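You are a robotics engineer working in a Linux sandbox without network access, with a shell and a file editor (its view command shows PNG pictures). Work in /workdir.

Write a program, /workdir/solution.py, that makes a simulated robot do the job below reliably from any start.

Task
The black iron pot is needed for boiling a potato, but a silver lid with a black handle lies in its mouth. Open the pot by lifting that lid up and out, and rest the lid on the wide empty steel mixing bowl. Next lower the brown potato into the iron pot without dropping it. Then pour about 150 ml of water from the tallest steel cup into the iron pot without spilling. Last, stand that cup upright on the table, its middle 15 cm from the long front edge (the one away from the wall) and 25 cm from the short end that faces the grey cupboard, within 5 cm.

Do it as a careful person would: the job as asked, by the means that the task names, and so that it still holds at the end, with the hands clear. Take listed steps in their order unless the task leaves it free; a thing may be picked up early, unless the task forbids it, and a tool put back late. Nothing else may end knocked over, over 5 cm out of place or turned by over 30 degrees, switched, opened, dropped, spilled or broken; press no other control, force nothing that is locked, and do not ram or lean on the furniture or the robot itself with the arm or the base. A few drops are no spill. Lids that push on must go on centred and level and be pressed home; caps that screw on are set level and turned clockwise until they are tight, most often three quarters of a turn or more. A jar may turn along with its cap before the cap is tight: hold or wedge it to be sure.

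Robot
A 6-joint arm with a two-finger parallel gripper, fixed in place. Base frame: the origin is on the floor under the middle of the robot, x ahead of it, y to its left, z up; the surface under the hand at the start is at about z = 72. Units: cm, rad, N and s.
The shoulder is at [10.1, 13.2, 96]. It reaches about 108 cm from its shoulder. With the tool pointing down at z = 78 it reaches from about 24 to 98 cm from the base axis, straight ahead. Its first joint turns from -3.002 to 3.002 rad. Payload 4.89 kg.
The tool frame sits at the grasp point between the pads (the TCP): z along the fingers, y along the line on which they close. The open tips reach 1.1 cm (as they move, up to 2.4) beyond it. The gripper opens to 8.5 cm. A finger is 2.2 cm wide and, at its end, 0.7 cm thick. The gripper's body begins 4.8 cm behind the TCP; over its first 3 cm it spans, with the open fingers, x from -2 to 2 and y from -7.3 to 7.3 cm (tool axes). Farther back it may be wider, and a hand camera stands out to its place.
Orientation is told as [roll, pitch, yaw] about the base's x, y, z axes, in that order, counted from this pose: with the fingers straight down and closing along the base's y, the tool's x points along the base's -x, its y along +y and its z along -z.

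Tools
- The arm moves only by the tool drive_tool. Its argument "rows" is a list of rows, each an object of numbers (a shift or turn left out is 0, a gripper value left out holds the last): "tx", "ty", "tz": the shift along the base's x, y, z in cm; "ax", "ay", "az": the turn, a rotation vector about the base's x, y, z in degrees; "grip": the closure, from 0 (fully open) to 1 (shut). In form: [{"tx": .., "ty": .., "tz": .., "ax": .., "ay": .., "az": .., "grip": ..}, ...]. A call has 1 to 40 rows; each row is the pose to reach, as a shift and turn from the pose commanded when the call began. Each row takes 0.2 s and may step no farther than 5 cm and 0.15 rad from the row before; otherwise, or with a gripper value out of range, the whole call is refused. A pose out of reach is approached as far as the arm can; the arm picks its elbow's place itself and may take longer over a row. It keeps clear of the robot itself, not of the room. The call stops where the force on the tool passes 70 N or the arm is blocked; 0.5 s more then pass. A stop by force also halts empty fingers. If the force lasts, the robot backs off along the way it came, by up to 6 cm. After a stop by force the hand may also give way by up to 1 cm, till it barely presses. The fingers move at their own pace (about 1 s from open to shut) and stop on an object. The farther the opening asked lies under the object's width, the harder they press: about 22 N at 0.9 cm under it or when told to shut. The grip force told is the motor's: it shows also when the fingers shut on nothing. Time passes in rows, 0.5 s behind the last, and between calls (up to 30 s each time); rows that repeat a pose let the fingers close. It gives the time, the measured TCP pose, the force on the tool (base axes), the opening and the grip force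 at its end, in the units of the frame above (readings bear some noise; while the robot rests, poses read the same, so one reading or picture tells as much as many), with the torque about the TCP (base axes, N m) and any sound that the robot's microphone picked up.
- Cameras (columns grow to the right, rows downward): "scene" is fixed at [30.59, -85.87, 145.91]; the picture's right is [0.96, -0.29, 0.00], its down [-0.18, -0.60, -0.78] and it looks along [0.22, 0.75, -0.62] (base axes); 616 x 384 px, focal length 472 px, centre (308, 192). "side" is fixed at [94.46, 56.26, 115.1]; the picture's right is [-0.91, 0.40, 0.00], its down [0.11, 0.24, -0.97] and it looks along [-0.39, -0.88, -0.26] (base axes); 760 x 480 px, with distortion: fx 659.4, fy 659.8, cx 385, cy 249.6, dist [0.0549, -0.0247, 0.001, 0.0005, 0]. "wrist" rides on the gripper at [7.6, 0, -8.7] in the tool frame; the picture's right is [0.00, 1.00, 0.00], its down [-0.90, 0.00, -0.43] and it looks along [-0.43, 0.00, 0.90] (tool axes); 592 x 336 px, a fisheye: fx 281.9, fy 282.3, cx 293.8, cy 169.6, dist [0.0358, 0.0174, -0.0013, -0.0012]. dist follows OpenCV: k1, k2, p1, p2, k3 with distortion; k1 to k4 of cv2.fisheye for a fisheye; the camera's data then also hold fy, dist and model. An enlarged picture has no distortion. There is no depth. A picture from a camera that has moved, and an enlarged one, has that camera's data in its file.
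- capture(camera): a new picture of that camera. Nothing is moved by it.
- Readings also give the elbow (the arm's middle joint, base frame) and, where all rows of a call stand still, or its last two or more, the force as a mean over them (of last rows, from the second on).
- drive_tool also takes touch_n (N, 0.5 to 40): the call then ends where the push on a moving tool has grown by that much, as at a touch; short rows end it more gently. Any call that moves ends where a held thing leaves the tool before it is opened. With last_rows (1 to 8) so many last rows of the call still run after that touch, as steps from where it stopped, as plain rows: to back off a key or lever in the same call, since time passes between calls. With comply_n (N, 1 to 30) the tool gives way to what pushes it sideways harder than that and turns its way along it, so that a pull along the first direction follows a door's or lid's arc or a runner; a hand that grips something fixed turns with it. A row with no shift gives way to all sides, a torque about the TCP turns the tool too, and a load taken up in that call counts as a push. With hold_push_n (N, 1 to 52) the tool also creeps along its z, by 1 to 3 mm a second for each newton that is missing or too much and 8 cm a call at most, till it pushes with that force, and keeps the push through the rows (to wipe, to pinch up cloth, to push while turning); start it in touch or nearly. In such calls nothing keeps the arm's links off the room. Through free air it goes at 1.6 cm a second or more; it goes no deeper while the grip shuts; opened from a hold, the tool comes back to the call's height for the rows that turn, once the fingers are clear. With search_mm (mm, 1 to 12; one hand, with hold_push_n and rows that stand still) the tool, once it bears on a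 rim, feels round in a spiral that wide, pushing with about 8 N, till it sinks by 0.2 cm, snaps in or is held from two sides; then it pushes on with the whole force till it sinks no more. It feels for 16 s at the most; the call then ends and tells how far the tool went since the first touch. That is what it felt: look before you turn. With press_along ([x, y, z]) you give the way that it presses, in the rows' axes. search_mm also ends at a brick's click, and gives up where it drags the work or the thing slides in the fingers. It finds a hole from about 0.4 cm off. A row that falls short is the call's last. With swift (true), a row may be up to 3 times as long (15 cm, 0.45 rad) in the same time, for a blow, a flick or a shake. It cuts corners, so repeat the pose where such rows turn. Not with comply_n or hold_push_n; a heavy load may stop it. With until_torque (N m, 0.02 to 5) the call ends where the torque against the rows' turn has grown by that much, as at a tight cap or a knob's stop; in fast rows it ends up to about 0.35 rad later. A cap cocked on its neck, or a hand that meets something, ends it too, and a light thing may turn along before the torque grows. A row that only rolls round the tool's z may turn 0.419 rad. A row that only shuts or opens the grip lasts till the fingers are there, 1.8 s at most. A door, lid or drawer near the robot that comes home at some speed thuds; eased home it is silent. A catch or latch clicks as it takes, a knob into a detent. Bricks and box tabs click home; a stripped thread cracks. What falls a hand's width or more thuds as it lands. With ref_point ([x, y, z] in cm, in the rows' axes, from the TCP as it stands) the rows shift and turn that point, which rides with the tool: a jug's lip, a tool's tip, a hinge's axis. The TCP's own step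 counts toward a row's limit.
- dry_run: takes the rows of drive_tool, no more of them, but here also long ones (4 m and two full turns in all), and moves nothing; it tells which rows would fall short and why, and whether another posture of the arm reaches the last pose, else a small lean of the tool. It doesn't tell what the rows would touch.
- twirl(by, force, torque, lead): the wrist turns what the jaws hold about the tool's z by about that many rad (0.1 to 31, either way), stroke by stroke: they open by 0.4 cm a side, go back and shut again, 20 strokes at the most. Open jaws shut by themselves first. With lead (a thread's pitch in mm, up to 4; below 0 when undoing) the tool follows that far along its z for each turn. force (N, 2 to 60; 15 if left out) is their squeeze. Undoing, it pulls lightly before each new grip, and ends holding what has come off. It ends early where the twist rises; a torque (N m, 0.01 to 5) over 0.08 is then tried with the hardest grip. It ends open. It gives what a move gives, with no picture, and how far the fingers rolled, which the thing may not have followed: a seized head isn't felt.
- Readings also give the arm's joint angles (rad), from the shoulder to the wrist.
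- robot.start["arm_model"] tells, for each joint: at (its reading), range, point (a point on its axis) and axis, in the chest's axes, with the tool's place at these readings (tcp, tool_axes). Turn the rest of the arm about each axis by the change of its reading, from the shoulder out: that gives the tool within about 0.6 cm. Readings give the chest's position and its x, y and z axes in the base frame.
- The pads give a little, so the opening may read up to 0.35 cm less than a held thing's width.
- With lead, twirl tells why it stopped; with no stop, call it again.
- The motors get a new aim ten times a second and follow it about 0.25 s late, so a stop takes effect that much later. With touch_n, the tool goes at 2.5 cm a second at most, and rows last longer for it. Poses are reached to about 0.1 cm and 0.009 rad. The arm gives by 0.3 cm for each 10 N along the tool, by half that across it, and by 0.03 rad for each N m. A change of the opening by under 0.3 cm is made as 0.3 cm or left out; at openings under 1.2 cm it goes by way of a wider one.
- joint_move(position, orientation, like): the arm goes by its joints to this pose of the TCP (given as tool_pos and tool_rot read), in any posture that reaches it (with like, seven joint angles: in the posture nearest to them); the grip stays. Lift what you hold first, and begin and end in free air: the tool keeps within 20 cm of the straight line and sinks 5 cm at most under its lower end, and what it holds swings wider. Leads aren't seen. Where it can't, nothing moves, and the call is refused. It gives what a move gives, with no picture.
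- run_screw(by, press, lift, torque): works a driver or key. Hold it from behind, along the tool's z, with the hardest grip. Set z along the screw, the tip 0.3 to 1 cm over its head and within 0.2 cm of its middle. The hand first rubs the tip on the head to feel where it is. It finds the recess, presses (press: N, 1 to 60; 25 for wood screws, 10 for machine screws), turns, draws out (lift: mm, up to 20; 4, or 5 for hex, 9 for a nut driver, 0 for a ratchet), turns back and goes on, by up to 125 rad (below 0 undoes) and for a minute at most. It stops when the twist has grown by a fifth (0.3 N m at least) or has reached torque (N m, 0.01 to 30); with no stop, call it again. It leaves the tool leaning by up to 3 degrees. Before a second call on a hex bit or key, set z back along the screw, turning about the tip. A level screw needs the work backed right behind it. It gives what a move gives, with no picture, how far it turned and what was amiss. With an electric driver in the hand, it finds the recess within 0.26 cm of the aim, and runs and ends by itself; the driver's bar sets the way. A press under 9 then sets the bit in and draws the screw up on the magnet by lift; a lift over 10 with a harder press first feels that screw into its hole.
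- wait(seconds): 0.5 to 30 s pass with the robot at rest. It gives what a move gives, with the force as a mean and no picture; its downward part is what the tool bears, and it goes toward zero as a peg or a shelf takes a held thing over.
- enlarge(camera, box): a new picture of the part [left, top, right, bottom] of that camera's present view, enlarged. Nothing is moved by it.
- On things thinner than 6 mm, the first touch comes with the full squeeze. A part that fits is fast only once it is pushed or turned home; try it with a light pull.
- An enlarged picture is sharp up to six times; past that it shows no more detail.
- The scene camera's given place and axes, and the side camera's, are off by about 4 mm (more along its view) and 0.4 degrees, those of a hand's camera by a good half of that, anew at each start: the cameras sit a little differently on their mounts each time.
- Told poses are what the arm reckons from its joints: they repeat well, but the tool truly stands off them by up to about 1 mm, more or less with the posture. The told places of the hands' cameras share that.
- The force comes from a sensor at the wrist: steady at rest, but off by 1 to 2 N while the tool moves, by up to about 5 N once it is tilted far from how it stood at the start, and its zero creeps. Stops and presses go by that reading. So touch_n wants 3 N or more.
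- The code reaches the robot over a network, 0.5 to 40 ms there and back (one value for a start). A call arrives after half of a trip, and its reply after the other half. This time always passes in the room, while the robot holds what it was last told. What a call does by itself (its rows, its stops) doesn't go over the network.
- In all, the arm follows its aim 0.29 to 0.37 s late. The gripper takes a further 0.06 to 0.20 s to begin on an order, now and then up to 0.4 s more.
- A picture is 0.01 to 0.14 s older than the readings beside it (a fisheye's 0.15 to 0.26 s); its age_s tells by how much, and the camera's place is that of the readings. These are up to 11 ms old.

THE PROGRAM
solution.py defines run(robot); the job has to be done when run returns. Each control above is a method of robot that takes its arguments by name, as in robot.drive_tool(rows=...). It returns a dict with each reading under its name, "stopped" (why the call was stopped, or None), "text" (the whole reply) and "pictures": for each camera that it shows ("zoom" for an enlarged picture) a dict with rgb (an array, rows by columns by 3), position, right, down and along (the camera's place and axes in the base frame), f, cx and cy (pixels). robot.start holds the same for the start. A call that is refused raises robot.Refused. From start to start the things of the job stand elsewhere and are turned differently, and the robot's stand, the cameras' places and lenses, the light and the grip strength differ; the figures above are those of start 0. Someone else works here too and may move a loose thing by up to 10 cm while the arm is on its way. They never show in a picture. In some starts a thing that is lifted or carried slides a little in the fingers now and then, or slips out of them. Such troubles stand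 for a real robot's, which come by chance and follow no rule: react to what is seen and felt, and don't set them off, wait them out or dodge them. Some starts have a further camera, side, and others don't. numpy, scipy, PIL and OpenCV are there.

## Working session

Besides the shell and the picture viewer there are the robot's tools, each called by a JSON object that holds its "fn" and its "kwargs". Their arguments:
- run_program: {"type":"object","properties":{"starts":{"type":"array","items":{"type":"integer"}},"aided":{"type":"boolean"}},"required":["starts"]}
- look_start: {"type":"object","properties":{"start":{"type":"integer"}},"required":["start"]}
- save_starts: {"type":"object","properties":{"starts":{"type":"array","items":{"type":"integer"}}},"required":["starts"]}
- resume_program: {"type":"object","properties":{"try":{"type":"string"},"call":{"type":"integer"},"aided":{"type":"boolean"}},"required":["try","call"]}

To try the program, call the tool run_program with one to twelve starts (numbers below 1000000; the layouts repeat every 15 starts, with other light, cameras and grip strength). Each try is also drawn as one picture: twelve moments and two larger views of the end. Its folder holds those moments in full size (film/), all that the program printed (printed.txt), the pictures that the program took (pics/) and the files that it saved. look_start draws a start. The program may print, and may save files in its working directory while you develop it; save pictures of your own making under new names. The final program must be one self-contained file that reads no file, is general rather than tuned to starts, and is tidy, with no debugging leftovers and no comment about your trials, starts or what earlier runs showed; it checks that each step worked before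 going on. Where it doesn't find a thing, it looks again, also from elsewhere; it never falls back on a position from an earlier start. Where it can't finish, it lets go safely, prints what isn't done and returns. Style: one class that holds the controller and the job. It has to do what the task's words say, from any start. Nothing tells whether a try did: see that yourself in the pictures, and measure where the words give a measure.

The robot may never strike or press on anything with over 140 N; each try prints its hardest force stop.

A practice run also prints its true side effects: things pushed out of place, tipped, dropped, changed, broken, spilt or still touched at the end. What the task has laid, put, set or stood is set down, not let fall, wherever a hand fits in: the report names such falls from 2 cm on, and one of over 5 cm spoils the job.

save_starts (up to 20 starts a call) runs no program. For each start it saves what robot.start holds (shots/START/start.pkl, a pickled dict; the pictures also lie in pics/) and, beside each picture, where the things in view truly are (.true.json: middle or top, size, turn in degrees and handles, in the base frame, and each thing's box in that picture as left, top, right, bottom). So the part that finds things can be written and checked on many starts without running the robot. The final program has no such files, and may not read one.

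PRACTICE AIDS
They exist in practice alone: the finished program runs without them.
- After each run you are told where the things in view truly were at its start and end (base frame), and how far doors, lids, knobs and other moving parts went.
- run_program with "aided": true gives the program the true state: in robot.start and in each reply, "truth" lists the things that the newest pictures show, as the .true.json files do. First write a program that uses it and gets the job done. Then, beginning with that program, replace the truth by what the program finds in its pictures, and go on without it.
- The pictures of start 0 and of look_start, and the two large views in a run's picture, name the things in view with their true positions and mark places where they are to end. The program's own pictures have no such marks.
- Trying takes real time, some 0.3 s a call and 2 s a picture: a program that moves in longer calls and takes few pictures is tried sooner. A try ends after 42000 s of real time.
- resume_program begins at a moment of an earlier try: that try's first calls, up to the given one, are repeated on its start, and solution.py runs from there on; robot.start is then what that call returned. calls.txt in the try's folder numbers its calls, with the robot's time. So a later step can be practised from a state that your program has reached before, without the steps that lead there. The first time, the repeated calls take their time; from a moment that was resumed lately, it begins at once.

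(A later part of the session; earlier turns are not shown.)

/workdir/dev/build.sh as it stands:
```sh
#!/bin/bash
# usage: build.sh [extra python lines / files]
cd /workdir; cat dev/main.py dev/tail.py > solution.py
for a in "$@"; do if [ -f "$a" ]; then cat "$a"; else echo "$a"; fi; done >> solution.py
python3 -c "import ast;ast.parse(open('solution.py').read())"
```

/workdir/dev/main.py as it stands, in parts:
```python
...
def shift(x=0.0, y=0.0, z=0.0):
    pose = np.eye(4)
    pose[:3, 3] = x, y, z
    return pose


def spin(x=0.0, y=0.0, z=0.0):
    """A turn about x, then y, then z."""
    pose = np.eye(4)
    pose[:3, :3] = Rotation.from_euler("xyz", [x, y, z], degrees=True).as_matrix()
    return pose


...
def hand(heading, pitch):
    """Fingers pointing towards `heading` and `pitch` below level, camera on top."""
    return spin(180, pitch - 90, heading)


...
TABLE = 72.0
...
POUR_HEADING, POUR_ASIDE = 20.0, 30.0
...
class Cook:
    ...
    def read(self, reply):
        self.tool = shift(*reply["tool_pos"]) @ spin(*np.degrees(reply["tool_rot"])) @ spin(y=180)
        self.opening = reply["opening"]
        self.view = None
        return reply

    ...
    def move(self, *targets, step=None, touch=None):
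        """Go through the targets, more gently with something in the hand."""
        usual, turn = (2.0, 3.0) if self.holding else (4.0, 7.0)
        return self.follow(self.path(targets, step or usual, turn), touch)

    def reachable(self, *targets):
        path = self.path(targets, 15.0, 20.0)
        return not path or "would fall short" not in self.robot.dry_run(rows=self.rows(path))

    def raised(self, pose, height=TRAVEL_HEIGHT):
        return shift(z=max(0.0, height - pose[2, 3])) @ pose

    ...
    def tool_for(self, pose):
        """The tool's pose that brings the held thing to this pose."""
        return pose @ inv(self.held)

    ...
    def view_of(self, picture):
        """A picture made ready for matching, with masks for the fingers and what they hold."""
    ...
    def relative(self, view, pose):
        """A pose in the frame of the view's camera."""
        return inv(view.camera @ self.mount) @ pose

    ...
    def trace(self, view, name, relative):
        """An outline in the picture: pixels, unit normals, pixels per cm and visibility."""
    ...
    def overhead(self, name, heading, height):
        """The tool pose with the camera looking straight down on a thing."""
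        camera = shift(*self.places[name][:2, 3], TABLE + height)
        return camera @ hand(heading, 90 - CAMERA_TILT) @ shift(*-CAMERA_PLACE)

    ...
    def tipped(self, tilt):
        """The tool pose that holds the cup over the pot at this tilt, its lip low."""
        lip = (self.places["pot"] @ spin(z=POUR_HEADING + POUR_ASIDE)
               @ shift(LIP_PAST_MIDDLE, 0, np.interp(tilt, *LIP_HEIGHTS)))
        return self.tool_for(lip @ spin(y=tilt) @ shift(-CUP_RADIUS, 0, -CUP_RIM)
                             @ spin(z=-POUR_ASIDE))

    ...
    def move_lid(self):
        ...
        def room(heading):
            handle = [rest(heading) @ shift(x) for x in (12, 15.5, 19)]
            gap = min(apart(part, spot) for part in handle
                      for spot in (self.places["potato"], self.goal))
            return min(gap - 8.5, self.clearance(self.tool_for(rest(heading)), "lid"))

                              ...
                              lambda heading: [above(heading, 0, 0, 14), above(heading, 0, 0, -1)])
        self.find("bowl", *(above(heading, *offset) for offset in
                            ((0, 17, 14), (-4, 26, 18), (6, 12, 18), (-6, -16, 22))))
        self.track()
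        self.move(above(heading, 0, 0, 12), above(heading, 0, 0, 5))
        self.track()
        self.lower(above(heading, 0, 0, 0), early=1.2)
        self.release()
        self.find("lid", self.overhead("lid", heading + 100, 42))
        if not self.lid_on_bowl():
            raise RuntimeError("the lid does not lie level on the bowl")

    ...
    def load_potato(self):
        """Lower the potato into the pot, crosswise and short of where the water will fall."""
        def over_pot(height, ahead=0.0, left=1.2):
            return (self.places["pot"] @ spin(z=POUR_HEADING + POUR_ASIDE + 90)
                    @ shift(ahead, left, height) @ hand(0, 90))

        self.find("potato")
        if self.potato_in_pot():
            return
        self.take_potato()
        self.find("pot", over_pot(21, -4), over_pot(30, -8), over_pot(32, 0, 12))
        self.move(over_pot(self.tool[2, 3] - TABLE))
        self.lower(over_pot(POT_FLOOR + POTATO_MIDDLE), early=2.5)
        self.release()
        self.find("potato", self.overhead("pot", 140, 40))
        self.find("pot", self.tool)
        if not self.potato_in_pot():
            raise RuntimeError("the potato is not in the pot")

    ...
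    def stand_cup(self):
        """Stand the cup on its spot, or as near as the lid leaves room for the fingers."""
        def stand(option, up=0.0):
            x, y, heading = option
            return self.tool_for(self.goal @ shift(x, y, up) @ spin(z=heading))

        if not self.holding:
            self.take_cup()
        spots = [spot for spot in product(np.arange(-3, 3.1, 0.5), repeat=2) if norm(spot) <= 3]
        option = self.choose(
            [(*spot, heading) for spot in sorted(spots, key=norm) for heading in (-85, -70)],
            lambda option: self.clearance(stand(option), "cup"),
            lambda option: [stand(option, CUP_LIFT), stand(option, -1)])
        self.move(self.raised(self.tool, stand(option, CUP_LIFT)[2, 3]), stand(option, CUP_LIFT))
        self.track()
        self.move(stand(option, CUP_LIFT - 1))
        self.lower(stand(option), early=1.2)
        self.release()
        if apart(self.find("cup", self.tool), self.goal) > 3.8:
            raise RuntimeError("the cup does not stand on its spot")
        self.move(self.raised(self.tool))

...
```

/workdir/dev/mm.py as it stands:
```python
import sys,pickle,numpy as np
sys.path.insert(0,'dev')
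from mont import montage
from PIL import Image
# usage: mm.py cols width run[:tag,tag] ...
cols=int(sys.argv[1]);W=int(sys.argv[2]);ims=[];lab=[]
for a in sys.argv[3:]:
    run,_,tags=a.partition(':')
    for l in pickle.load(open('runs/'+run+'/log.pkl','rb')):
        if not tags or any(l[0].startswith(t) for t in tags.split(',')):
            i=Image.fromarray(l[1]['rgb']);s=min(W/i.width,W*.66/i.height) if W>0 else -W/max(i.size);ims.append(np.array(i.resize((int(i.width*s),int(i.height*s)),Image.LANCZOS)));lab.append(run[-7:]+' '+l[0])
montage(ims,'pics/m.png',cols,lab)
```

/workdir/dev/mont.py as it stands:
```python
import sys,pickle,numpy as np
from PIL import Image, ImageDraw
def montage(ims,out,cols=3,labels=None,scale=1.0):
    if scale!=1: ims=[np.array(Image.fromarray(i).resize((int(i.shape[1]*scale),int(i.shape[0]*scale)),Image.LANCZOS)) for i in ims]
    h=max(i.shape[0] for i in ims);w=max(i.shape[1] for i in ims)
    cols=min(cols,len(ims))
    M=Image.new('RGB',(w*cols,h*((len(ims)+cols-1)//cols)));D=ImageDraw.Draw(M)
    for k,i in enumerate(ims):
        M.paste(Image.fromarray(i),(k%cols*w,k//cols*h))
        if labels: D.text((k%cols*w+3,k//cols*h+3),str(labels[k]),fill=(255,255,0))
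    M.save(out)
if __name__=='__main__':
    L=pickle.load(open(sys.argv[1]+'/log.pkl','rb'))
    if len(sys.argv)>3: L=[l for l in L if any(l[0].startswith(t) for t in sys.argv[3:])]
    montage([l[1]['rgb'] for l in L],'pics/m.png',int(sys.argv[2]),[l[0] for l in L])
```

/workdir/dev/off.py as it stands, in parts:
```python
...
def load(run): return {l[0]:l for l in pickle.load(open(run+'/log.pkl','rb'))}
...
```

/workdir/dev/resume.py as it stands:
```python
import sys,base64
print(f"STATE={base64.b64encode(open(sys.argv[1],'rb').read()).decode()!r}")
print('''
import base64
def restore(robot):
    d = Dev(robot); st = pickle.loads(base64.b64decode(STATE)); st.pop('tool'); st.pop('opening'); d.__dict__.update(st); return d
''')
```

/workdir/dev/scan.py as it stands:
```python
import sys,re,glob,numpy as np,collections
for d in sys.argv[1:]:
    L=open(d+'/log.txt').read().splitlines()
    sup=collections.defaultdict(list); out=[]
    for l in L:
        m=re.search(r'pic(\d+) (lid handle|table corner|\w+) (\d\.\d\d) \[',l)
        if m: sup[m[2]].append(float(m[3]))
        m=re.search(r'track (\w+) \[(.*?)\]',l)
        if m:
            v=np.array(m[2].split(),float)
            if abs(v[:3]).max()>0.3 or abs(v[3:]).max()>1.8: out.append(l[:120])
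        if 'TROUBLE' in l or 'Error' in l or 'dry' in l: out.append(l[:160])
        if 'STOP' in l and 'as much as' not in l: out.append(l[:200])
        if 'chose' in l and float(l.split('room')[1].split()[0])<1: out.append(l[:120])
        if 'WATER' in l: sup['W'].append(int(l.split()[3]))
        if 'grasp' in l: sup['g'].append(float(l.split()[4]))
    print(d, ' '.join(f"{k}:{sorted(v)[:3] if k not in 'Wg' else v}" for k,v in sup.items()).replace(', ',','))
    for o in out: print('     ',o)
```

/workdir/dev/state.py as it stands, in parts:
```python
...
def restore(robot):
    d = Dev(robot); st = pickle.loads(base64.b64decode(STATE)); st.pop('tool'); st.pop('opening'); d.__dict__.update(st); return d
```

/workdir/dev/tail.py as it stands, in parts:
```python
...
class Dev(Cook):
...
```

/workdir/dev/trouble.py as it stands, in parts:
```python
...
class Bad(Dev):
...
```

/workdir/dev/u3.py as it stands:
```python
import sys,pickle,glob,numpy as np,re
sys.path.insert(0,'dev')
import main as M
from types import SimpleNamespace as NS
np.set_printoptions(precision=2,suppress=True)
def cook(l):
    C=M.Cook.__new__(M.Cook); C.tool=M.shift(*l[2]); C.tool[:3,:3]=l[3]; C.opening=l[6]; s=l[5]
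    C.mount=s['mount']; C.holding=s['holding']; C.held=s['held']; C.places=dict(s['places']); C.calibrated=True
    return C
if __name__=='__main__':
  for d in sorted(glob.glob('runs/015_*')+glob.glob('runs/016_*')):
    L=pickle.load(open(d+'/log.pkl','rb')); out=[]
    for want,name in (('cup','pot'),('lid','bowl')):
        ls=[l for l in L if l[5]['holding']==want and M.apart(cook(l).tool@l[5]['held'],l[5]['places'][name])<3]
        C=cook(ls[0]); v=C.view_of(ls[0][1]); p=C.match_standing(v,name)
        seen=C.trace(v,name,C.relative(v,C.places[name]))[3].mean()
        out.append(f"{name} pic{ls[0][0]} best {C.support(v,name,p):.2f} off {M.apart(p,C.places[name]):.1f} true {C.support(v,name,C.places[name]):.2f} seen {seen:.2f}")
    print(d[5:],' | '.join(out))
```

```bash
cd /workdir && sed -i "s/if 'grasp' in l:/if '  grasp ' in l and l.startswith('#'):/" dev/scan.py; grep -n "^#" runs/022_start600/log.txt | cut -c1-170 | sed -n '38,62p'; grep -l "left the tool" runs/*/log.txt
```

```text
54:#67 t83.3   pic14 lid 0.77 [ 49.95 -19.28  92.16] h-128 t0.2 ([46.7, -23.5, 94.4], -128.0, 1)
55:#67 t83.3   track lid [-0.1   0.01  0.03  0.14 -0.16  0.02] open 2.8
56:#70 t88.3   pic15 lid 0.83 [ 63.53 -29.7   83.17] h-128 t0.3 ([60.3, -33.9, 85.4], -128.0, 1)
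57:#70 t88.3   track lid [ 0.   -0.04 -0.04  0.09 -0.17  0.  ] open 2.8
58:#72 t93.1 drive_tool STOP stopped in row 10: the force on the tool changed by as much as was asked; the commanded pose now lies on the row's line, as far along as the 
59:#78 t101.5   pic16 lid 0.82 [ 63.54 -29.7   78.33] h-128 t0.9 ([60.3, -33.9, 80.4], -128.0, 0)
60:#78 t101.5   pic16 lid handle 0.76 [ 63.54 -29.7   78.33] h-128 t0.9 
61:#78 t101.5 STEP load_potato
62:#82 t105.9   pic17 potato 0.41 [74.31  7.38 72.  ] h91 t0.0 ([41.7, -38.3, 74.6], 90.0, 0)
63:#86 t109.8   pic18 potato 0.78 [ 41.62 -38.3   72.  ] h81 t0.0 ([41.7, -38.3, 74.6], 90.0, 0)
64:#90 t115.0   pic19 potato 0.91 [ 41.56 -38.14  72.  ] h83 t0.0 ([41.7, -38.3, 74.6], 90.0, 0)
65:#91 t115.0   chose 0 room 4.38 first 4.38
66:#94 t118.0   pic20 potato 0.88 [ 41.59 -38.17  72.  ] h83 t0.0 ([41.7, -38.3, 74.6], 90.0, 0)
67:#97 t125.4   grasp potato 6.56 21.7 [-0.5, 0.3, -0.2]
68:#98 t126.5 INJECT drop potato
69:#102 t132.4 drive_tool STOP stopped in row 3: the held thing left the tool; the commanded pose is now the measured one None [41.55, -38.18, 80.67] [-0.4, 0.2, -0.8]
70:#102 t132.4 TROUBLE Traceback (most recent call last):
87:#108 t139.5   pic21 potato 0.77 [ 41.54 -37.77  72.  ] h81 t0.0 ([41.5, -37.7, 74.6], 90.0, 0)
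88:#112 t144.6   pic22 potato 0.91 [ 41.43 -37.58  72.  ] h82 t0.0 ([41.5, -37.7, 74.6], 90.0, 0)
89:#113 t144.6   chose 0 room 4.81 first 4.81
90:#116 t147.6   pic23 potato 0.88 [ 41.46 -37.61  72.  ] h82 t0.0 ([41.5, -37.7, 74.6], 90.0, 0)
91:#119 t155.0   grasp potato 6.59 22.0 [-0.4, 0.4, 0.2]
92:#124 t163.8   pic24 pot 0.25 [66.64 -9.   72.  ] h0 t0.0 ([65.8, -6.5, 76.4], -90.0, 0)
93:#128 t166.6   pic25 pot 0.46 [65.66 -6.45 72.  ] h0 t0.0 ([65.8, -6.5, 76.4], -90.0, 0)
94:#131 t181.6 drive_tool STOP stopped in row 14: the force on the tool changed by as much as was asked; the commanded pose now lies on the row's line, as far along as th
runs/022_start600/log.txt
```

```bash
cd /workdir && cat > dev/u5.py <<'E'
from u3 import *
L=pickle.load(open('runs/016_start4101/log.pkl','rb'))
l=[l for l in L if l[5]['holding']=='potato'][0]
C=cook(l); t0=C.tool.copy(); v=C.view_of(l[1]); cam=M.inv(t0)@v.camera
def over(h,a,le): return C.places['pot']@M.spin(z=140)@M.shift(a,le,h)@M.hand(0,90)
for h in (21,26,30,34,38):
    for le in (1.2,10,16,22):
        row=[]
        for a in (-12,-8,-4,0,4,8):
            v.camera=over(h,a,le)@cam
            row.append(C.trace(v,'pot',C.relative(v,C.places['pot']))[3].mean())
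        print(h,le,np.array(row))
E
python3 dev/u5.py; python3 - <<'E'
import re,glob,numpy as np
for f in sorted(glob.glob('/workdir/runs/01[56]_*/log.txt')+glob.glob('/workdir/runs/022_*/log.txt')):
    P=[(float(m[1]),np.array(m[2].split()[:2],float)) for m in re.finditer(r'pic\d+ pot (\d\.\d\d) \[(.*?)\]',open(f).read())]
    best=max(P,key=lambda p:p[0])[1]
    print(f[18:-8],[(s,round(float(np.linalg.norm(p-best)),1)) for s,p in P if s<0.5])
E
```

```text
21 1.2 [0.38 0.41 0.47 0.56 0.58 0.48]
21 10 [0.49 0.49 0.49 0.58 0.5  0.4 ]
21 16 [0.51 0.63 0.76 0.69 0.6  0.52]
21 22 [0.4  0.49 0.66 0.9  0.76 0.65]
26 1.2 [0.46 0.43 0.49 0.64 0.6  0.51]
26 10 [0.51 0.53 0.56 0.69 0.59 0.46]
26 16 [0.53 0.64 0.78 0.8  0.65 0.53]
26 22 [0.56 0.67 0.83 1.   0.83 0.67]
30 1.2 [0.51 0.46 0.51 0.7  0.62 0.52]
30 10 [0.51 0.58 0.58 0.71 0.61 0.51]
30 16 [0.54 0.65 0.79 0.83 0.71 0.58]
30 22 [0.56 0.68 0.84 1.   1.   0.7 ]
34 1.2 [0.51 0.49 0.53 0.7  0.62 0.54]
34 10 [0.53 0.65 0.62 0.74 0.62 0.53]
34 16 [0.55 0.66 0.81 0.85 0.72 0.62]
34 22 [0.58 0.69 0.87 1.   1.   0.81]
38 1.2 [0.53 0.53 0.56 0.7  0.62 0.53]
38 10 [0.54 0.66 0.65 0.75 0.67 0.55]
38 16 [0.56 0.67 0.83 0.88 0.74 0.64]
38 22 [0.58 0.71 0.89 1.   1.   0.82]
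start301 [(0.41, 0.4)]
start302 []
start303 [(0.44, 0.3)]
start306 [(0.46, 0.1)]
start307 [(0.34, 0.2), (0.49, 0.2)]
start308 [(0.19, 53.1), (0.33, 0.7), (0.47, 0.1)]
start309 [(0.47, 0.1)]
start310 [(0.15, 19.0), (0.23, 0.9)]
start311 [(0.33, 0.9)]
start312 [(0.32, 0.4)]
start313 []
start314 [(0.26, 0.3), (0.48, 0.1)]
start4101 [(0.22, 1.5), (0.44, 0.2)]
start4202 [(0.4, 0.4), (0.25, 0.8)]
start4303 [(0.4, 0.3)]
start4404 [(0.44, 0.1)]
start4505 [(0.29, 0.6)]
start4606 [(0.43, 0.3)]
start600 [(0.31, 0.7), (0.25, 2.4), (0.46, 0.4)]
start601 [(0.43, 0.3)]
start602 []
start603 []
start604 [(0.46, 0.3), (0.48, 0.1)]
start605 [(0.44, 0.3)]
start606 [(0.48, 0.3), (0.41, 0.1)]
start607 [(0.34, 0.4)]
start608 [(0.17, 53.0), (0.32, 1.0), (0.42, 0.2)]
start609 [(0.41, 0.2), (0.49, 0.1)]
start610 [(0.15, 60.5)]
start611 [(0.32, 0.3)]
```

```bash
cd /workdir && python3 - <<'E'
s=open('dev/main.py').read()
def rep(a,b):
    global s
    assert s.count(a)==1,(a,s.count(a)); s=s.replace(a,b)
rep("""        def over_pot(height, ahead=0.0, left=1.2):
            return (self.places["pot"] @ spin(z=POUR_HEADING + POUR_ASIDE + 90)
                    @ shift(ahead, left, height) @ hand(0, 90))
""","""        def over_pot(height, left=1.2):
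            return (self.places["pot"] @ spin(z=POUR_HEADING + POUR_ASIDE + 90)
                    @ shift(0, left, height) @ hand(0, 90))
""")
rep("""over_pot(21, -4), over_pot(30, -8), over_pot(32, 0, 12))
        self.move(over_pot(self.tool[2, 3] - TABLE))
""","""over_pot(24, 20), over_pot(30), over_pot(32, 26))
        self.move(over_pot(self.tool[2, 3] - TABLE), over_pot(16))
""")
rep("""self.overhead("lid", heading + 100, 42))""","""*(self.overhead("lid", heading + turn, 42) for turn in (100, 40)))""")
rep("""np.arange(-3, 3.1, 0.5), repeat=2) if norm(spot) <= 3]""","""np.arange(-4, 4.1, 0.5), repeat=2) if norm(spot) <= 4]""")
rep("self.goal) > 3.8:","self.goal) > 4.5:")
open('dev/main.py','w').write(s)
E
python3 dev/resume.py runs/016_start4404/state112.pkl > dev/state.py; cat > dev/exp.py <<'E'
POURING=True
def run(robot):
    d = restore(robot)
    for x in (50,55,60,66,71,76,81):
        row=[]
        for y in (-22,-16,-11,-6,-1,4,9):
            d.places['pot']=shift(x,y,72); ok=-1
            for top in (88,80,72,60,40,0):
                if d.reachable(*[d.tipped(t) for t in np.r_[np.arange(0,top,8),top]]): ok=top; break
            row.append(ok)
        print(x,row)
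E
dev/build.sh dev/state.py dev/exp.py
```

```text
(no output)
```

{"fn": "resume_program", "kwargs": {"try": "016_start4404", "call": 112}}

```text
start 4404: the program ran to its end; ended at 157 s after 62 calls; force stops 0; side effects: water cup is still touched; picture: runs/023_start4404/film.png
truly, at the start (base frame, cm): small cooker lid middle [65.8, -11.1, 80.4], turned -90.0 degrees; steel mixing bowl middle [60.5, -33.9, 75.1], turned 48.0 degrees; potato middle [43.1, -11.6, 74.6], turned -87.0 degrees; black iron pot middle [65.8, -6.5, 76.4], turned -90.0 degrees; steel water cup middle [86.0, -31.0, 77.6], turned -90.0 degrees; cooking table top [58.5, 13.4, 72.0], turned -90.0 degrees; soya chunk middle [61.3, 9.0, 72.9], turned -148.0 degrees; soya chunk middle [63.9, 9.6, 72.8], turned 108.0 degrees; open soya chunk packet middle [63.5, 10.4, 73.4]; soya chunk middle [65.7, 9.8, 72.9], turned 11.0 degrees; soya chunk middle [61.9, 11.8, 72.8], turned -171.0 degrees; soya chunk middle [63.9, 11.7, 72.7], turned 52.0 degrees
truly, at the end (base frame, cm): small cooker lid middle [57.0, -38.3, 80.4], turned -128.0 degrees; steel mixing bowl middle [60.5, -33.9, 75.1], turned 48.0 degrees; potato middle [64.6, -7.2, 75.0], turned -34.0 degrees; black iron pot middle [65.8, -6.5, 76.4], turned -90.0 degrees; steel water cup middle [64.9, -7.5, 87.7], turned -49.0 degrees; soya chunk middle [61.3, 9.0, 72.9], turned -148.0 degrees; soya chunk middle [63.9, 9.6, 72.8], turned 108.0 degrees; soya chunk middle [65.7, 9.8, 72.9], turned 11.0 degrees; open soya chunk packet middle [63.5, 10.4, 73.4]; soya chunk middle [68.8, 10.5, 73.0], turned -77.0 degrees; soya chunk middle [67.1, 11.5, 72.8], turned -47.0 degrees; soya chunk middle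 [63.9, 11.7, 72.7], turned 52.0 degrees; soya chunk middle [61.9, 11.8, 72.8], turned -171.0 degrees; bowl of soapy water middle [86.0, -18.0, 74.3], turned -90.0 degrees; gas hose middle [75.2, 5.3, 65.1]; steel turner middle [87.1, 6.3, 72.1], turned 51.0 degrees
truly, parts that move: lighter plunger slides from 0 (shut) to 12 (open) mm: -0 at the start, -0 to -0 on the way, -0 at the end
50 [88, 88, 88, 88, 88, 88, 88]
55 [88, 88, 88, 88, 88, 88, 88]
60 [88, 88, 88, 88, 88, 88, 88]
66 [88, 88, 88, 88, 88, 88, 88]
71 [88, 88, 88, 88, 88, 88, 80]
76 [88, 88, 88, 88, 88, 80, 80]
81 [80, 80, 80, 80, 72, 72, 72]
```

```bash
cd /workdir; cat > dev/plans.py <<'E'
PLANS={
0:{'pitch':45,'twist':12,'cup':-35,'spot':-70},
1:{'pitch':65,'twist':-12,'cup':10},
3:{'heading':90,'cup':-20},
5:{'heading':70,'pitch':45},
10:{'heading':120,'cup':-10},
8:{'heading':150,'pitch':65},
}
E
cat > dev/exp.py <<'E'
_choose=Dev.choose
def choose(s, options, room, way):
    options=list(options); o0=options[0]
    key='spot' if isinstance(o0,tuple) else 'pitch' if o0==24 else 'heading' if o0==52 else 'twist' if o0==0 else 'cup'
    v=s.plan.pop(key,None)
    if v is not None:
        o=(0,0,v) if key=='spot' else o0+v if key=='cup' else v
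        ok=s.reachable(*way(o)); print('forced',key,v,'room %.1f'%room(o),'reach',ok)
        if ok and room(o)>0: return o
    return _choose(s, options, room, way)
Bad.choose=choose
E
dev/build.sh dev/plans.py dev/trouble.py dev/exp.py
```

```text
(no output)
```

{"fn": "run_program", "kwargs": {"starts": [615,616,618,620,623,625], "aided": true}}

```text
start 615: the program ran to its end; ended at 186 s after 128 calls; force stops 0; side effects: none; picture: runs/024_start615/film.png
truly, at the start (base frame, cm): small cooker lid middle [65.8, -11.1, 80.4], turned -90.0 degrees; steel mixing bowl middle [63.4, -29.7, 75.1], turned -2.0 degrees; potato middle [41.7, -38.3, 74.6], turned 91.0 degrees; black iron pot middle [65.8, -6.5, 76.4], turned -90.0 degrees; steel water cup middle [86.0, -31.0, 77.6], turned -90.0 degrees; cooking table top [58.5, 13.4, 72.0], turned -90.0 degrees
truly, at the end (base frame, cm): small cooker lid middle [60.1, -34.1, 80.4], turned -128.0 degrees; steel mixing bowl middle [63.4, -29.7, 75.1], turned -2.0 degrees; potato middle [65.3, -7.6, 75.0], turned 135.0 degrees; black iron pot middle [65.8, -6.5, 76.4], turned -90.0 degrees; steel water cup middle [38.2, -36.0, 77.6], turned -104.0 degrees; cooking table top [58.5, 13.4, 72.0], turned -90.0 degrees; steel teaspoon middle [62.8, -49.4, 72.2], turned -165.0 degrees; scrubbing brush middle [61.0, -56.0, 73.7], turned -10.0 degrees
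truly, parts that move: lighter plunger slides from 0 (shut) to 12 (open) mm: -0 at the start, -0 to -0 on the way, -0 at the end; socket switch turns from -10 (shut) to 10 (open) degrees: 10 at the start, 10 to 10 on the way, 10 at the end
plan {'pitch': 45, 'twist': 12, 'cup': -35, 'spot': -70}
forced pitch 45 room 1.8 reach True
forced twist 12 room 4.8 reach True
forced cup -35 room 2.2 reach True
forced spot -70 room 10.7 reach True
The job is done: about 150 of the cup's 238 ml were poured.

start 616: the program ran to its end; ended at 219 s after 155 calls; force stops 0; side effects: none; picture: runs/024_start616/film.png
truly, at the start (base frame, cm): small cooker lid middle [65.8, -11.1, 80.4], turned -90.0 degrees; steel mixing bowl middle [58.5, -33.1, 75.1], turned 166.0 degrees; potato middle [40.7, -13.4, 74.6], turned -167.0 degrees; black iron pot middle [65.8, -6.5, 76.4], turned -90.0 degrees; steel water cup middle [86.0, -31.0, 77.6], turned -90.0 degrees; cooking table top [58.5, 13.4, 72.0], turned -90.0 degrees; soya chunk middle [61.3, 9.1, 72.9], turned -148.0 degrees; open soya chunk packet middle [63.5, 10.4, 73.4]; soya chunk middle [63.9, 9.6, 72.8], turned 108.0 degrees; soya chunk middle [65.7, 9.8, 72.9], turned 11.0 degrees; soya chunk middle [61.9, 11.8, 72.8], turned -171.0 degrees; soya chunk middle [63.9, 11.7, 72.7], turned 52.0 degrees; soya chunk middle [68.8, 10.5, 73.0], turned -77.0 degrees; soya chunk middle [67.1, 11.5, 72.8], turned -47.0 degrees; blue jar lid middle [64.8, 26.1, 83.8], turned -90.0 degrees
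truly, at the end (base frame, cm): small cooker lid middle [55.2, -37.3, 80.4], turned -128.0 degrees; steel mixing bowl middle [58.5, -33.1, 75.1], turned 166.0 degrees; potato middle [65.1, -7.1, 75.0], turned 153.0 degrees; black iron pot middle [65.8, -6.5, 76.4], turned -90.0 degrees; steel water cup middle [38.2, -36.0, 77.6], turned -162.0 degrees; steel teaspoon middle [62.8, -49.4, 72.2], turned -165.0 degrees; scrubbing brush middle [61.0, -56.0, 73.7], turned -10.0 degrees
truly, parts that move: lighter plunger slides from 0 (shut) to 12 (open) mm: -0 at the start, -0 to -0 on the way, -0 at the end; socket switch turns from -10 (shut) to 10 (open) degrees: 10 at the start, 10 to 10 on the way, 10 at the end; power key slides from 0 (shut) to 2 (open) mm: -0 at the start, -0 to -0 on the way, -0 at the end
plan {'pitch': 65, 'twist': -12, 'cup': 10}
forced pitch 65 room 1.8 reach True
Trouble: the lid does not sit properly in the fingers.
forced twist -12 room 10.1 reach True
forced cup 10 room 2.4 reach True
The job is done: about 150 of the cup's 204 ml were poured.

start 618: the program ran to its end; ended at 209 s after 165 calls; force stops 0; side effects: none; picture: runs/024_start618/film.png
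truly, at the start (base frame, cm): small cooker lid middle [65.8, -11.1, 80.4], turned -90.0 degrees; steel mixing bowl middle [54.9, -34.1, 75.1], turned 157.0 degrees; potato middle [35.4, -2.0, 74.6], turned -41.0 degrees; black iron pot middle [65.8, -6.5, 76.4], turned -90.0 degrees; steel water cup middle [86.0, -31.0, 77.6], turned -90.0 degrees; cooking table top [58.5, 13.4, 72.0], turned -90.0 degrees; soya chunk middle [61.3, 9.0, 72.9], turned -148.0 degrees; open soya chunk packet middle [63.5, 10.4, 73.4]; soya chunk middle [59.7, 9.9, 72.7], turned -88.0 degrees; soya chunk middle [63.9, 9.6, 72.8], turned 108.0 degrees; soya chunk middle [65.7, 9.8, 72.9], turned 11.0 degrees; soya chunk middle [61.9, 11.8, 72.8], turned -171.0 degrees; soya chunk middle [63.9, 11.7, 72.7], turned 52.0 degrees; soya chunk middle [68.8, 10.5, 73.0], turned -77.0 degrees; soya chunk middle [67.1, 11.5, 72.8], turned -47.0 degrees; blue jar lid middle [64.8, 26.1, 83.8], turned -90.0 degrees
truly, at the end (base frame, cm): small cooker lid middle [54.9, -39.3, 80.4], turned -90.0 degrees; steel mixing bowl middle [54.9, -34.1, 75.1], turned 157.0 degrees; potato middle [64.7, -7.0, 75.0], turned -34.0 degrees; black iron pot middle [65.8, -6.5, 76.4], turned -90.0 degrees; steel water cup middle [38.0, -35.9, 77.6], turned -132.0 degrees; cooking table top [58.5, 13.4, 72.0], turned -90.0 degrees; steel teaspoon middle [62.8, -49.4, 72.2], turned -165.0 degrees; scrubbing brush middle [61.0, -56.0, 73.7], turned -10.0 degrees
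truly, parts that move: lighter plunger slides from 0 (shut) to 12 (open) mm: -0 at the start, -0 to -0 on the way, -0 at the end; socket switch turns from -10 (shut) to 10 (open) degrees: 10 at the start, 10 to 10 on the way, 10 at the end
plan {'heading': 90, 'cup': -20}
forced heading 90 room 5.7 reach True
Trouble: the lid is nowhere to be seen.
Clearing the hand: the arm fell short of a pose.
Trouble: the pot is nowhere to be seen.
Clearing the hand: the arm fell short of a pose.
Trouble: the pot is nowhere to be seen.
forced cup -20 room 2.3 reach True
The job is done: about 150 of the cup's 194 ml were poured.

start 620: the program ran to its end; ended at 190 s after 128 calls; force stops 0; side effects: none; picture: runs/024_start620/film.png
truly, at the start (base frame, cm): small cooker lid middle [65.8, -11.1, 80.4], turned -90.0 degrees; steel mixing bowl middle [51.1, -35.8, 75.1], turned -177.0 degrees; potato middle [28.3, -30.3, 74.6], turned -139.0 degrees; black iron pot middle [65.8, -6.5, 76.4], turned -90.0 degrees; steel water cup middle [86.0, -31.0, 77.6], turned -90.0 degrees; cooking table top [58.5, 13.4, 72.0], turned -90.0 degrees; blue jar lid middle [64.8, 26.1, 83.8], turned -90.0 degrees; power key middle [74.4, 30.3, 89.8], slid to -0.0 (shut 0.0, open 0.2); plus key middle [75.3, 34.3, 90.0], slid to -0.0 (shut 0.0, open 0.2); turmeric jar middle [64.8, 26.1, 78.1], turned -90.0 degrees; black gas knob middle [71.1, 35.8, 79.5], turned to 0.0 degrees (shut 0.0, open 160.0); egg middle [87.4, 34.8, 92.7], turned 169.0 degrees; eggshell half middle [57.9, 30.9, 73.2], turned -150.0 degrees; eggshell half middle [61.3, 34.3, 73.2], turned 160.0 degrees; egg middle [88.0, 40.2, 92.7], turned 22.0 degrees; eggshell half middle [67.3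, 32.4, 73.2], turned 60.0 degrees
truly, at the end (base frame, cm): small cooker lid middle [49.2, -40.9, 80.4], turned -110.0 degrees; steel mixing bowl middle [51.1, -35.8, 75.1], turned -177.0 degrees; potato middle [65.4, -7.3, 75.0], turned 147.0 degrees; black iron pot middle [65.8, -6.5, 76.4], turned -90.0 degrees; steel water cup middle [36.1, -36.0, 77.6], turned -139.0 degrees; steel teaspoon middle [62.8, -49.4, 72.2], turned -165.0 degrees
truly, parts that move: power key slides from 0 (shut) to 2 (open) mm: -0 at the start, -0 to -0 on the way, -0 at the end; plus key slides from 0 (shut) to 2 (open) mm: -0 at the start, -0 to -0 on the way, -0 at the end; black gas knob turns from 0 (shut) to 160 (open) degrees: 0 at the start, 0 to 0 on the way, 0 at the end; lighter plunger slides from 0 (shut) to 12 (open) mm: -0 at the start, -0 to -0 on the way, -0 at the end; socket switch turns from -10 (shut) to 10 (open) degrees: 10 at the start, 10 to 10 on the way, 10 at the end
plan {'heading': 70, 'pitch': 45}
forced pitch 45 room 1.8 reach True
forced heading 70 room 5.7 reach True
The job is done: about 150 of the cup's 230 ml were poured.

start 623: the program ran to its end; ended at 221 s after 156 calls; force stops 0; side effects: none; picture: runs/024_start623/film.png
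truly, at the start (base frame, cm): small cooker lid middle [70.8, -6.1, 80.4], turned -90.0 degrees; steel mixing bowl middle [60.7, -24.0, 75.1], turned 7.0 degrees; potato middle [36.2, 3.8, 74.6], turned 63.0 degrees; black iron pot middle [70.8, -1.5, 76.4], turned -90.0 degrees; steel water cup middle [89.2, -27.3, 77.6], turned 5.0 degrees; cooking table top [63.5, 18.4, 72.0], turned -90.0 degrees; scrubbing brush middle [66.0, -51.0, 73.7], turned -10.0 degrees; steel teaspoon middle [67.8, -44.4, 72.2], turned -165.0 degrees
truly, at the end (base frame, cm): small cooker lid middle [57.4, -28.4, 80.4], turned -128.0 degrees; steel mixing bowl middle [60.7, -24.0, 75.1], turned 7.0 degrees; potato middle [70.3, -2.5, 75.0], turned 146.0 degrees; black iron pot middle [70.8, -1.5, 76.4], turned -90.0 degrees; steel water cup middle [43.1, -31.2, 77.6], turned -62.0 degrees; cooking table top [63.5, 18.4, 72.0], turned -90.0 degrees; steel teaspoon middle [67.8, -44.4, 72.2], turned -165.0 degrees; scrubbing brush middle [66.0, -51.0, 73.7], turned -10.0 degrees
truly, parts that move: lighter plunger slides from 0 (shut) to 12 (open) mm: -0 at the start, -0 to -0 on the way, -0 at the end; socket switch turns from -10 (shut) to 10 (open) degrees: 10 at the start, 10 to 10 on the way, 10 at the end
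plan {'heading': 150, 'pitch': 65}
forced pitch 65 room 1.8 reach True
Trouble: the lid does not sit properly in the fingers.
forced heading 150 room 5.7 reach False
The job is done: about 150 of the cup's 204 ml were poured.

start 625: the program ran to its end; ended at 206 s after 146 calls; force stops 0; side effects: none; picture: runs/024_start625/film.png
truly, at the start (base frame, cm): small cooker lid middle [70.8, -11.1, 80.4], turned -90.0 degrees; steel mixing bowl middle [68.0, -37.0, 75.1], turned -90.0 degrees; potato middle [54.1, -23.2, 74.6], turned -96.0 degrees; black iron pot middle [70.8, -6.5, 76.4], turned -90.0 degrees; steel water cup middle [94.2, -31.8, 77.6], turned 160.0 degrees; cooking table top [63.5, 13.4, 72.0], turned -90.0 degrees
truly, at the end (base frame, cm): small cooker lid middle [64.7, -41.3, 80.4], turned -128.0 degrees; steel mixing bowl middle [68.0, -37.0, 75.1], turned -90.0 degrees; potato middle [69.8, -7.1, 75.0], turned -36.0 degrees; black iron pot middle [70.8, -6.5, 76.4], turned -90.0 degrees; steel water cup middle [43.0, -36.2, 77.6], turned 106.0 degrees; cooking table top [63.5, 13.4, 72.0], turned -90.0 degrees; steel teaspoon middle [67.8, -49.4, 72.2], turned -165.0 degrees; scrubbing brush middle [66.0, -56.0, 73.7], turned -10.0 degrees
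truly, parts that move: lighter plunger slides from 0 (shut) to 12 (open) mm: -0 at the start, -0 to -0 on the way, -0 at the end; socket switch turns from -10 (shut) to 10 (open) degrees: 10 at the start, 10 to 10 on the way, 10 at the end
plan {'heading': 120, 'cup': -10}
forced heading 120 room 5.8 reach False
forced cup -10 room 3.6 reach True
The job is done: about 150 of the cup's 253 ml were poured.
```

```bash
cd /workdir && grep "^#" runs/024_start618/log.txt | cut -c1-230 | sed -n '24,62p'; python3 dev/mm.py 3 592 024_start616:09 024_start615:09,10
```

```text
#39 t52.5   track lid [-0.2  -0.06  0.11 -0.15 -0.84 -0.05] open 2.8
#44 t58.7   pic10 bowl 0.74 [ 54.98 -34.04  72.  ] h0 t0.0 ([54.9, -34.1, 75.1], 157.0, 0)
#44 t58.7   pic10 lid 0.74 [ 37.93 -34.07  92.25] h-90 t0.2 ([38.0, -39.4, 94.4], -90.0, 0)
#44 t58.7   track lid [-0.02  0.05 -0.02 -0.03 -0.18  0.14] open 2.8
#47 t64.5   pic11 lid 0.70 [ 55.04 -33.99  83.2 ] h-90 t0.2 ([55.1, -39.3, 85.4], -90.0, 1)
#47 t64.5   track lid [-0.04  0.04  0.02  0.03  0.06 -0.08] open 2.8
#49 t69.4 drive_tool STOP stopped in row 10: the force on the tool changed by as much as was asked; the commanded pose now lies on the row's line, as far along as the tool got None [54.93, -47.61, 79.95] [-4.6, -4.5, -0.3]
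#52 t73.5 dry would fall short: row 1, 2, 3 (row 1: joint 3 at its end (1 is at the shoulder); short by 3.1 cm and 0.0 rad; another posture of the arm reaches the l
#53 t73.5 dry would fall short: row 1 (row 1: joint 3 at its end (1 is at the shoulder); short by 3.1 cm and 0.0 rad; another posture of the arm reaches the last po
#54 t73.5 dry would fall short: row 1, 2 (row 1: joint 3 at its end (1 is at the shoulder); short by 3.1 cm and 0.0 rad; another posture of the arm reaches the last
#55 t73.5 dry would fall short: row 1 (row 1: joint 3 at its end (1 is at the shoulder); short by 3.1 cm and 0.0 rad; another posture of the arm reaches the last po
#56 t73.5 dry would fall short: row 1 (row 1: joint 3 at its end (1 is at the shoulder); short by 3.1 cm and 0.0 rad; another posture of the arm reaches the last po
#57 t73.5 dry would fall short: row 1 (row 1: joint 3 at its end (1 is at the shoulder); short by 3.1 cm and 0.0 rad; another posture of the arm reaches the last po
#58 t73.5 dry would fall short: row 1, 2 (row 1: joint 3 at its end (1 is at the shoulder); short by 3.1 cm and 0.0 rad; another posture of the arm reaches the last
#59 t73.5 dry would fall short: row 1 (row 1: joint 3 at its end (1 is at the shoulder); short by 3.1 cm and 0.0 rad; another posture of the arm reaches the last po
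#59 t73.5 TROUBLE Traceback (most recent call last):
#62 t76.4 dry would fall short: row 1 (row 1: joint 3 at its end (1 is at the shoulder); short by 2.2 cm and 0.0 rad; another posture of the arm reaches the last po
#63 t76.4 dry would fall short: row 1 (row 1: joint 3 at its end (1 is at the shoulder); short by 2.2 cm and 0.0 rad; another posture of the arm reaches the last po
#64 t76.4 dry would fall short: row 1 (row 1: joint 3 at its end (1 is at the shoulder); short by 2.2 cm and 0.0 rad; another posture of the arm reaches the last po
#65 t76.4 dry would fall short: row 1, 2 (row 1: joint 3 at its end (1 is at the shoulder); short by 2.2 cm and 0.0 rad; another posture of the arm reaches the last
#66 t76.4 dry would fall short: row 1 (row 1: joint 3 at its end (1 is at the shoulder); short by 2.2 cm and 0.0 rad; another posture of the arm reaches the last po
#67 t76.4 dry would fall short: row 1 (row 1: joint 3 at its end (1 is at the shoulder); short by 2.2 cm and 0.0 rad; another posture of the arm reaches the last po
#67 t76.4 TROUBLE Traceback (most recent call last):
#70 t78.8 dry would fall short: row 1 (row 1: joint 3 at its end (1 is at the shoulder); short by 0.9 cm and 0.0 rad; another posture of the arm reaches the last po
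#71 t78.8 dry would fall short: row 1 (row 1: joint 3 at its end (1 is at the shoulder); short by 0.9 cm and 0.0 rad; another posture of the arm reaches the last po
#72 t78.8 dry would fall short: row 1 (row 1: joint 3 at its end (1 is at the shoulder); short by 0.9 cm and 0.0 rad; another posture of the arm reaches the last po
#73 t78.8 dry would fall short: row 1 (row 1: joint 3 at its end (1 is at the shoulder); short by 0.9 cm and 0.0 rad; another posture of the arm reaches the last po
#74 t78.8 dry would fall short: row 1 (row 1: joint 3 at its end (1 is at the shoulder); short by 0.9 cm and 0.0 rad; another posture of the arm reaches the last po
#75 t78.8 dry would fall short: row 1 (row 1: joint 3 at its end (1 is at the shoulder); short by 0.9 cm and 0.0 rad; another posture of the arm reaches the last po
#75 t78.8 TROUBLE Traceback (most recent call last):
#81 t85.6   pic12 pot 0.26 [64.69 -6.43 72.  ] h0 t0.0 ([65.8, -6.5, 76.4], -90.0, 0)
#85 t89.2   pic13 pot 0.43 [65.2  -6.62 72.  ] h0 t0.0 ([65.8, -6.5, 76.4], -90.0, 0)
#88 t93.8   pic14 pot 0.67 [65.84 -6.4  72.  ] h0 t0.0 ([65.8, -6.5, 76.4], -90.0, 0)
#88 t93.8   pic14 lid 0.34 [ 54.9  -34.09  77.91] h86 t0.4 ([54.9, -39.3, 80.4], -90.0, 0)
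#92 t98.8   pic15 lid 0.67 [ 54.89 -33.89  78.19] h-90 t0.3 ([54.9, -39.3, 80.4], -90.0, 0)
#92 t98.8   pic15 lid handle 0.61 [ 54.89 -33.89  78.19] h-90 t0.3 
#92 t98.8 STEP load_potato
#96 t101.3   pic16 potato 0.92 [35.49 -1.97 72.  ] h132 t0.0 ([35.4, -2.0, 74.6], -41.0, 0)
#100 t106.3   pic17 potato 0.88 [35.56 -1.99 72.  ] h133 t0.0 ([35.4, -2.0, 74.6], -41.0, 0)
```

View /workdir/runs/024_start618/film.png

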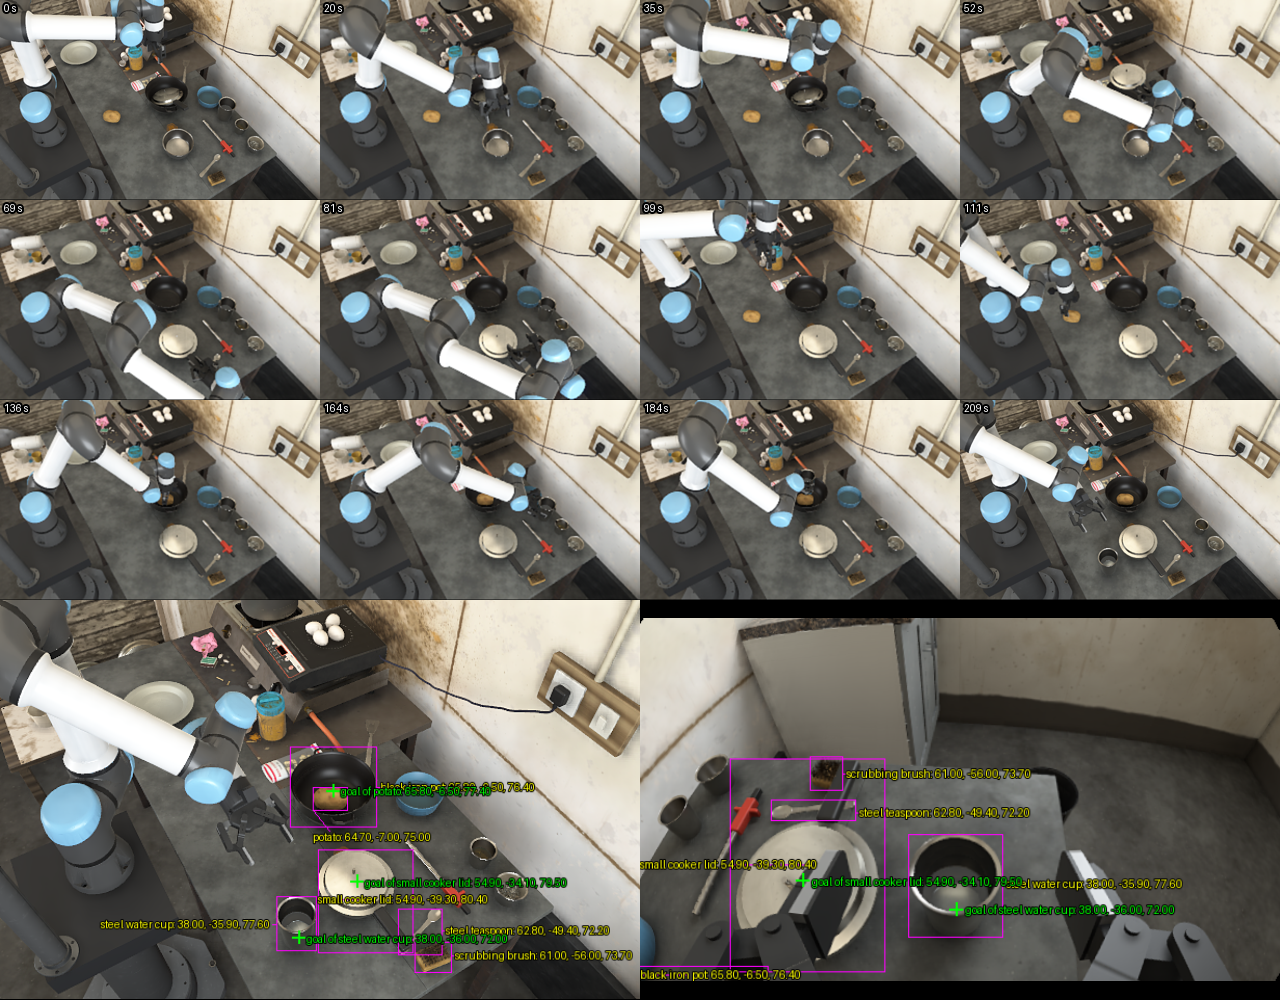

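```bash
cd /workdir && grep -n "track lid" runs/016_start4404/log.txt | head -1; python3 - <<'E'
import pickle,base64
L=pickle.load(open('runs/016_start4404/log.pkl','rb'))
l=[l for l in L if l[5]['holding']=='lid'][1]
st=dict(l[5]); st.update(tool=0,opening=0,calibrated=True)
pickle.dump(st,open('dev/st.pkl','wb'))
E
python3 dev/resume.py dev/st.pkl > dev/state.py; cat > dev/exp.py <<'E'
POURING=True
def run(robot):
    d = restore(robot)
    for x in (40,50,60,68,78):
        row=[]
        for y in (-47,-40,-33,-24):
            def above(h,up): return d.tool_for(shift(x,y,72+6.2+up)@spin(z=h+180))
            row.append(','.join(str(h) for h in (5,20,35,45,52,60,70,90) if d.reachable(above(h,14),above(h,-1),d.raised(above(h,0)))))
        print(x,' | '.join(row))
E
dev/build.sh dev/state.py dev/exp.py
```

```text
23:#39 t52.2   track lid [-0.17  0.08  0.13 -0.1  -0.86  0.18] open 2.79
```

{"fn": "resume_program", "kwargs": {"try": "016_start4404", "call": 39}}

```text
start 4404: the program ran to its end; ended at 56 s after 160 calls; force stops 0; side effects: cooker lid is still touched; picture: runs/025_start4404/film.png
truly, at the start (base frame, cm): small cooker lid middle [65.8, -11.1, 80.4], turned -90.0 degrees; steel mixing bowl middle [60.5, -33.9, 75.1], turned 48.0 degrees; potato middle [43.1, -11.6, 74.6], turned -87.0 degrees; black iron pot middle [65.8, -6.5, 76.4], turned -90.0 degrees; steel water cup middle [86.0, -31.0, 77.6], turned -90.0 degrees; cooking table top [58.5, 13.4, 72.0], turned -90.0 degrees; soya chunk middle [61.3, 9.0, 72.9], turned -148.0 degrees; soya chunk middle [63.9, 9.6, 72.8], turned 108.0 degrees; open soya chunk packet middle [63.5, 10.4, 73.4]; soya chunk middle [65.7, 9.8, 72.9], turned 11.0 degrees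; soya chunk middle [61.9, 11.8, 72.8], turned -171.0 degrees; soya chunk middle [63.9, 11.7, 72.7], turned 52.0 degrees
truly, at the end (base frame, cm): small cooker lid middle [65.8, -12.6, 94.1], turned -90.0 degrees; steel mixing bowl middle [60.5, -33.9, 75.1], turned 48.0 degrees; potato middle [43.1, -11.6, 74.6], turned -87.0 degrees; black iron pot middle [65.8, -6.5, 76.4], turned -90.0 degrees; steel water cup middle [86.0, -31.0, 77.6], turned -90.0 degrees; bowl of soapy water middle [86.0, -18.0, 74.3], turned -90.0 degrees; gas lighter middle [75.0, -38.8, 72.9], turned -90.0 degrees; small oil cup middle [87.0, -42.0, 75.1], turned -90.0 degrees; steel teaspoon middle [62.8, -49.4, 72.2], turned -165.0 degrees; soya chunk middle [61.3, 9.0, 72.9], turned -148.0 degrees; soya chunk middle [63.9, 9.6, 72.8], turned 108.0 degrees; soya chunk middle [65.7, 9.8, 72.9], turned 11.0 degrees; open soya chunk packet middle [63.5, 10.4, 73.4]; lighter plunger middle [75.0, -50.8, 72.9], slid to -0.0 (shut 0.0, open 1.2); soya chunk middle [67.1, 11.5, 72.8], turned -47.0 degrees; soya chunk middle [61.9, 11.8, 72.8], turned -171.0 degrees
truly, parts that move: lighter plunger slides from 0 (shut) to 12 (open) mm: -0 at the start, -0 to -0 on the way, -0 at the end
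40 5,20,35,45,52,60,70 | 20,35,45,52,60,70,90 | 20,35,45,52,60,70,90 | 35,45,52,60,70,90
50 5,20,35,45,52,60 | 5,20,35,45,52,60,70 | 5,20,35,45,52,60,70,90 | 5,20,35,45,52,60,70,90
60 5,20,35,45,52,60 | 5,20,35,45,52,60,70 | 5,20,35,45,52,60,70 | 20,35,45,52,60,70,90
68 5,20,35,45,52 | 5,20,35,45,52,60 | 5,20,35,45,52,60,70 | 20,35,45,52,60,70
78 5,20,35,45 | 5,20,35,45,52 | 5,20,35,45,52,60 | 5,20,35,45,52,60,70
```

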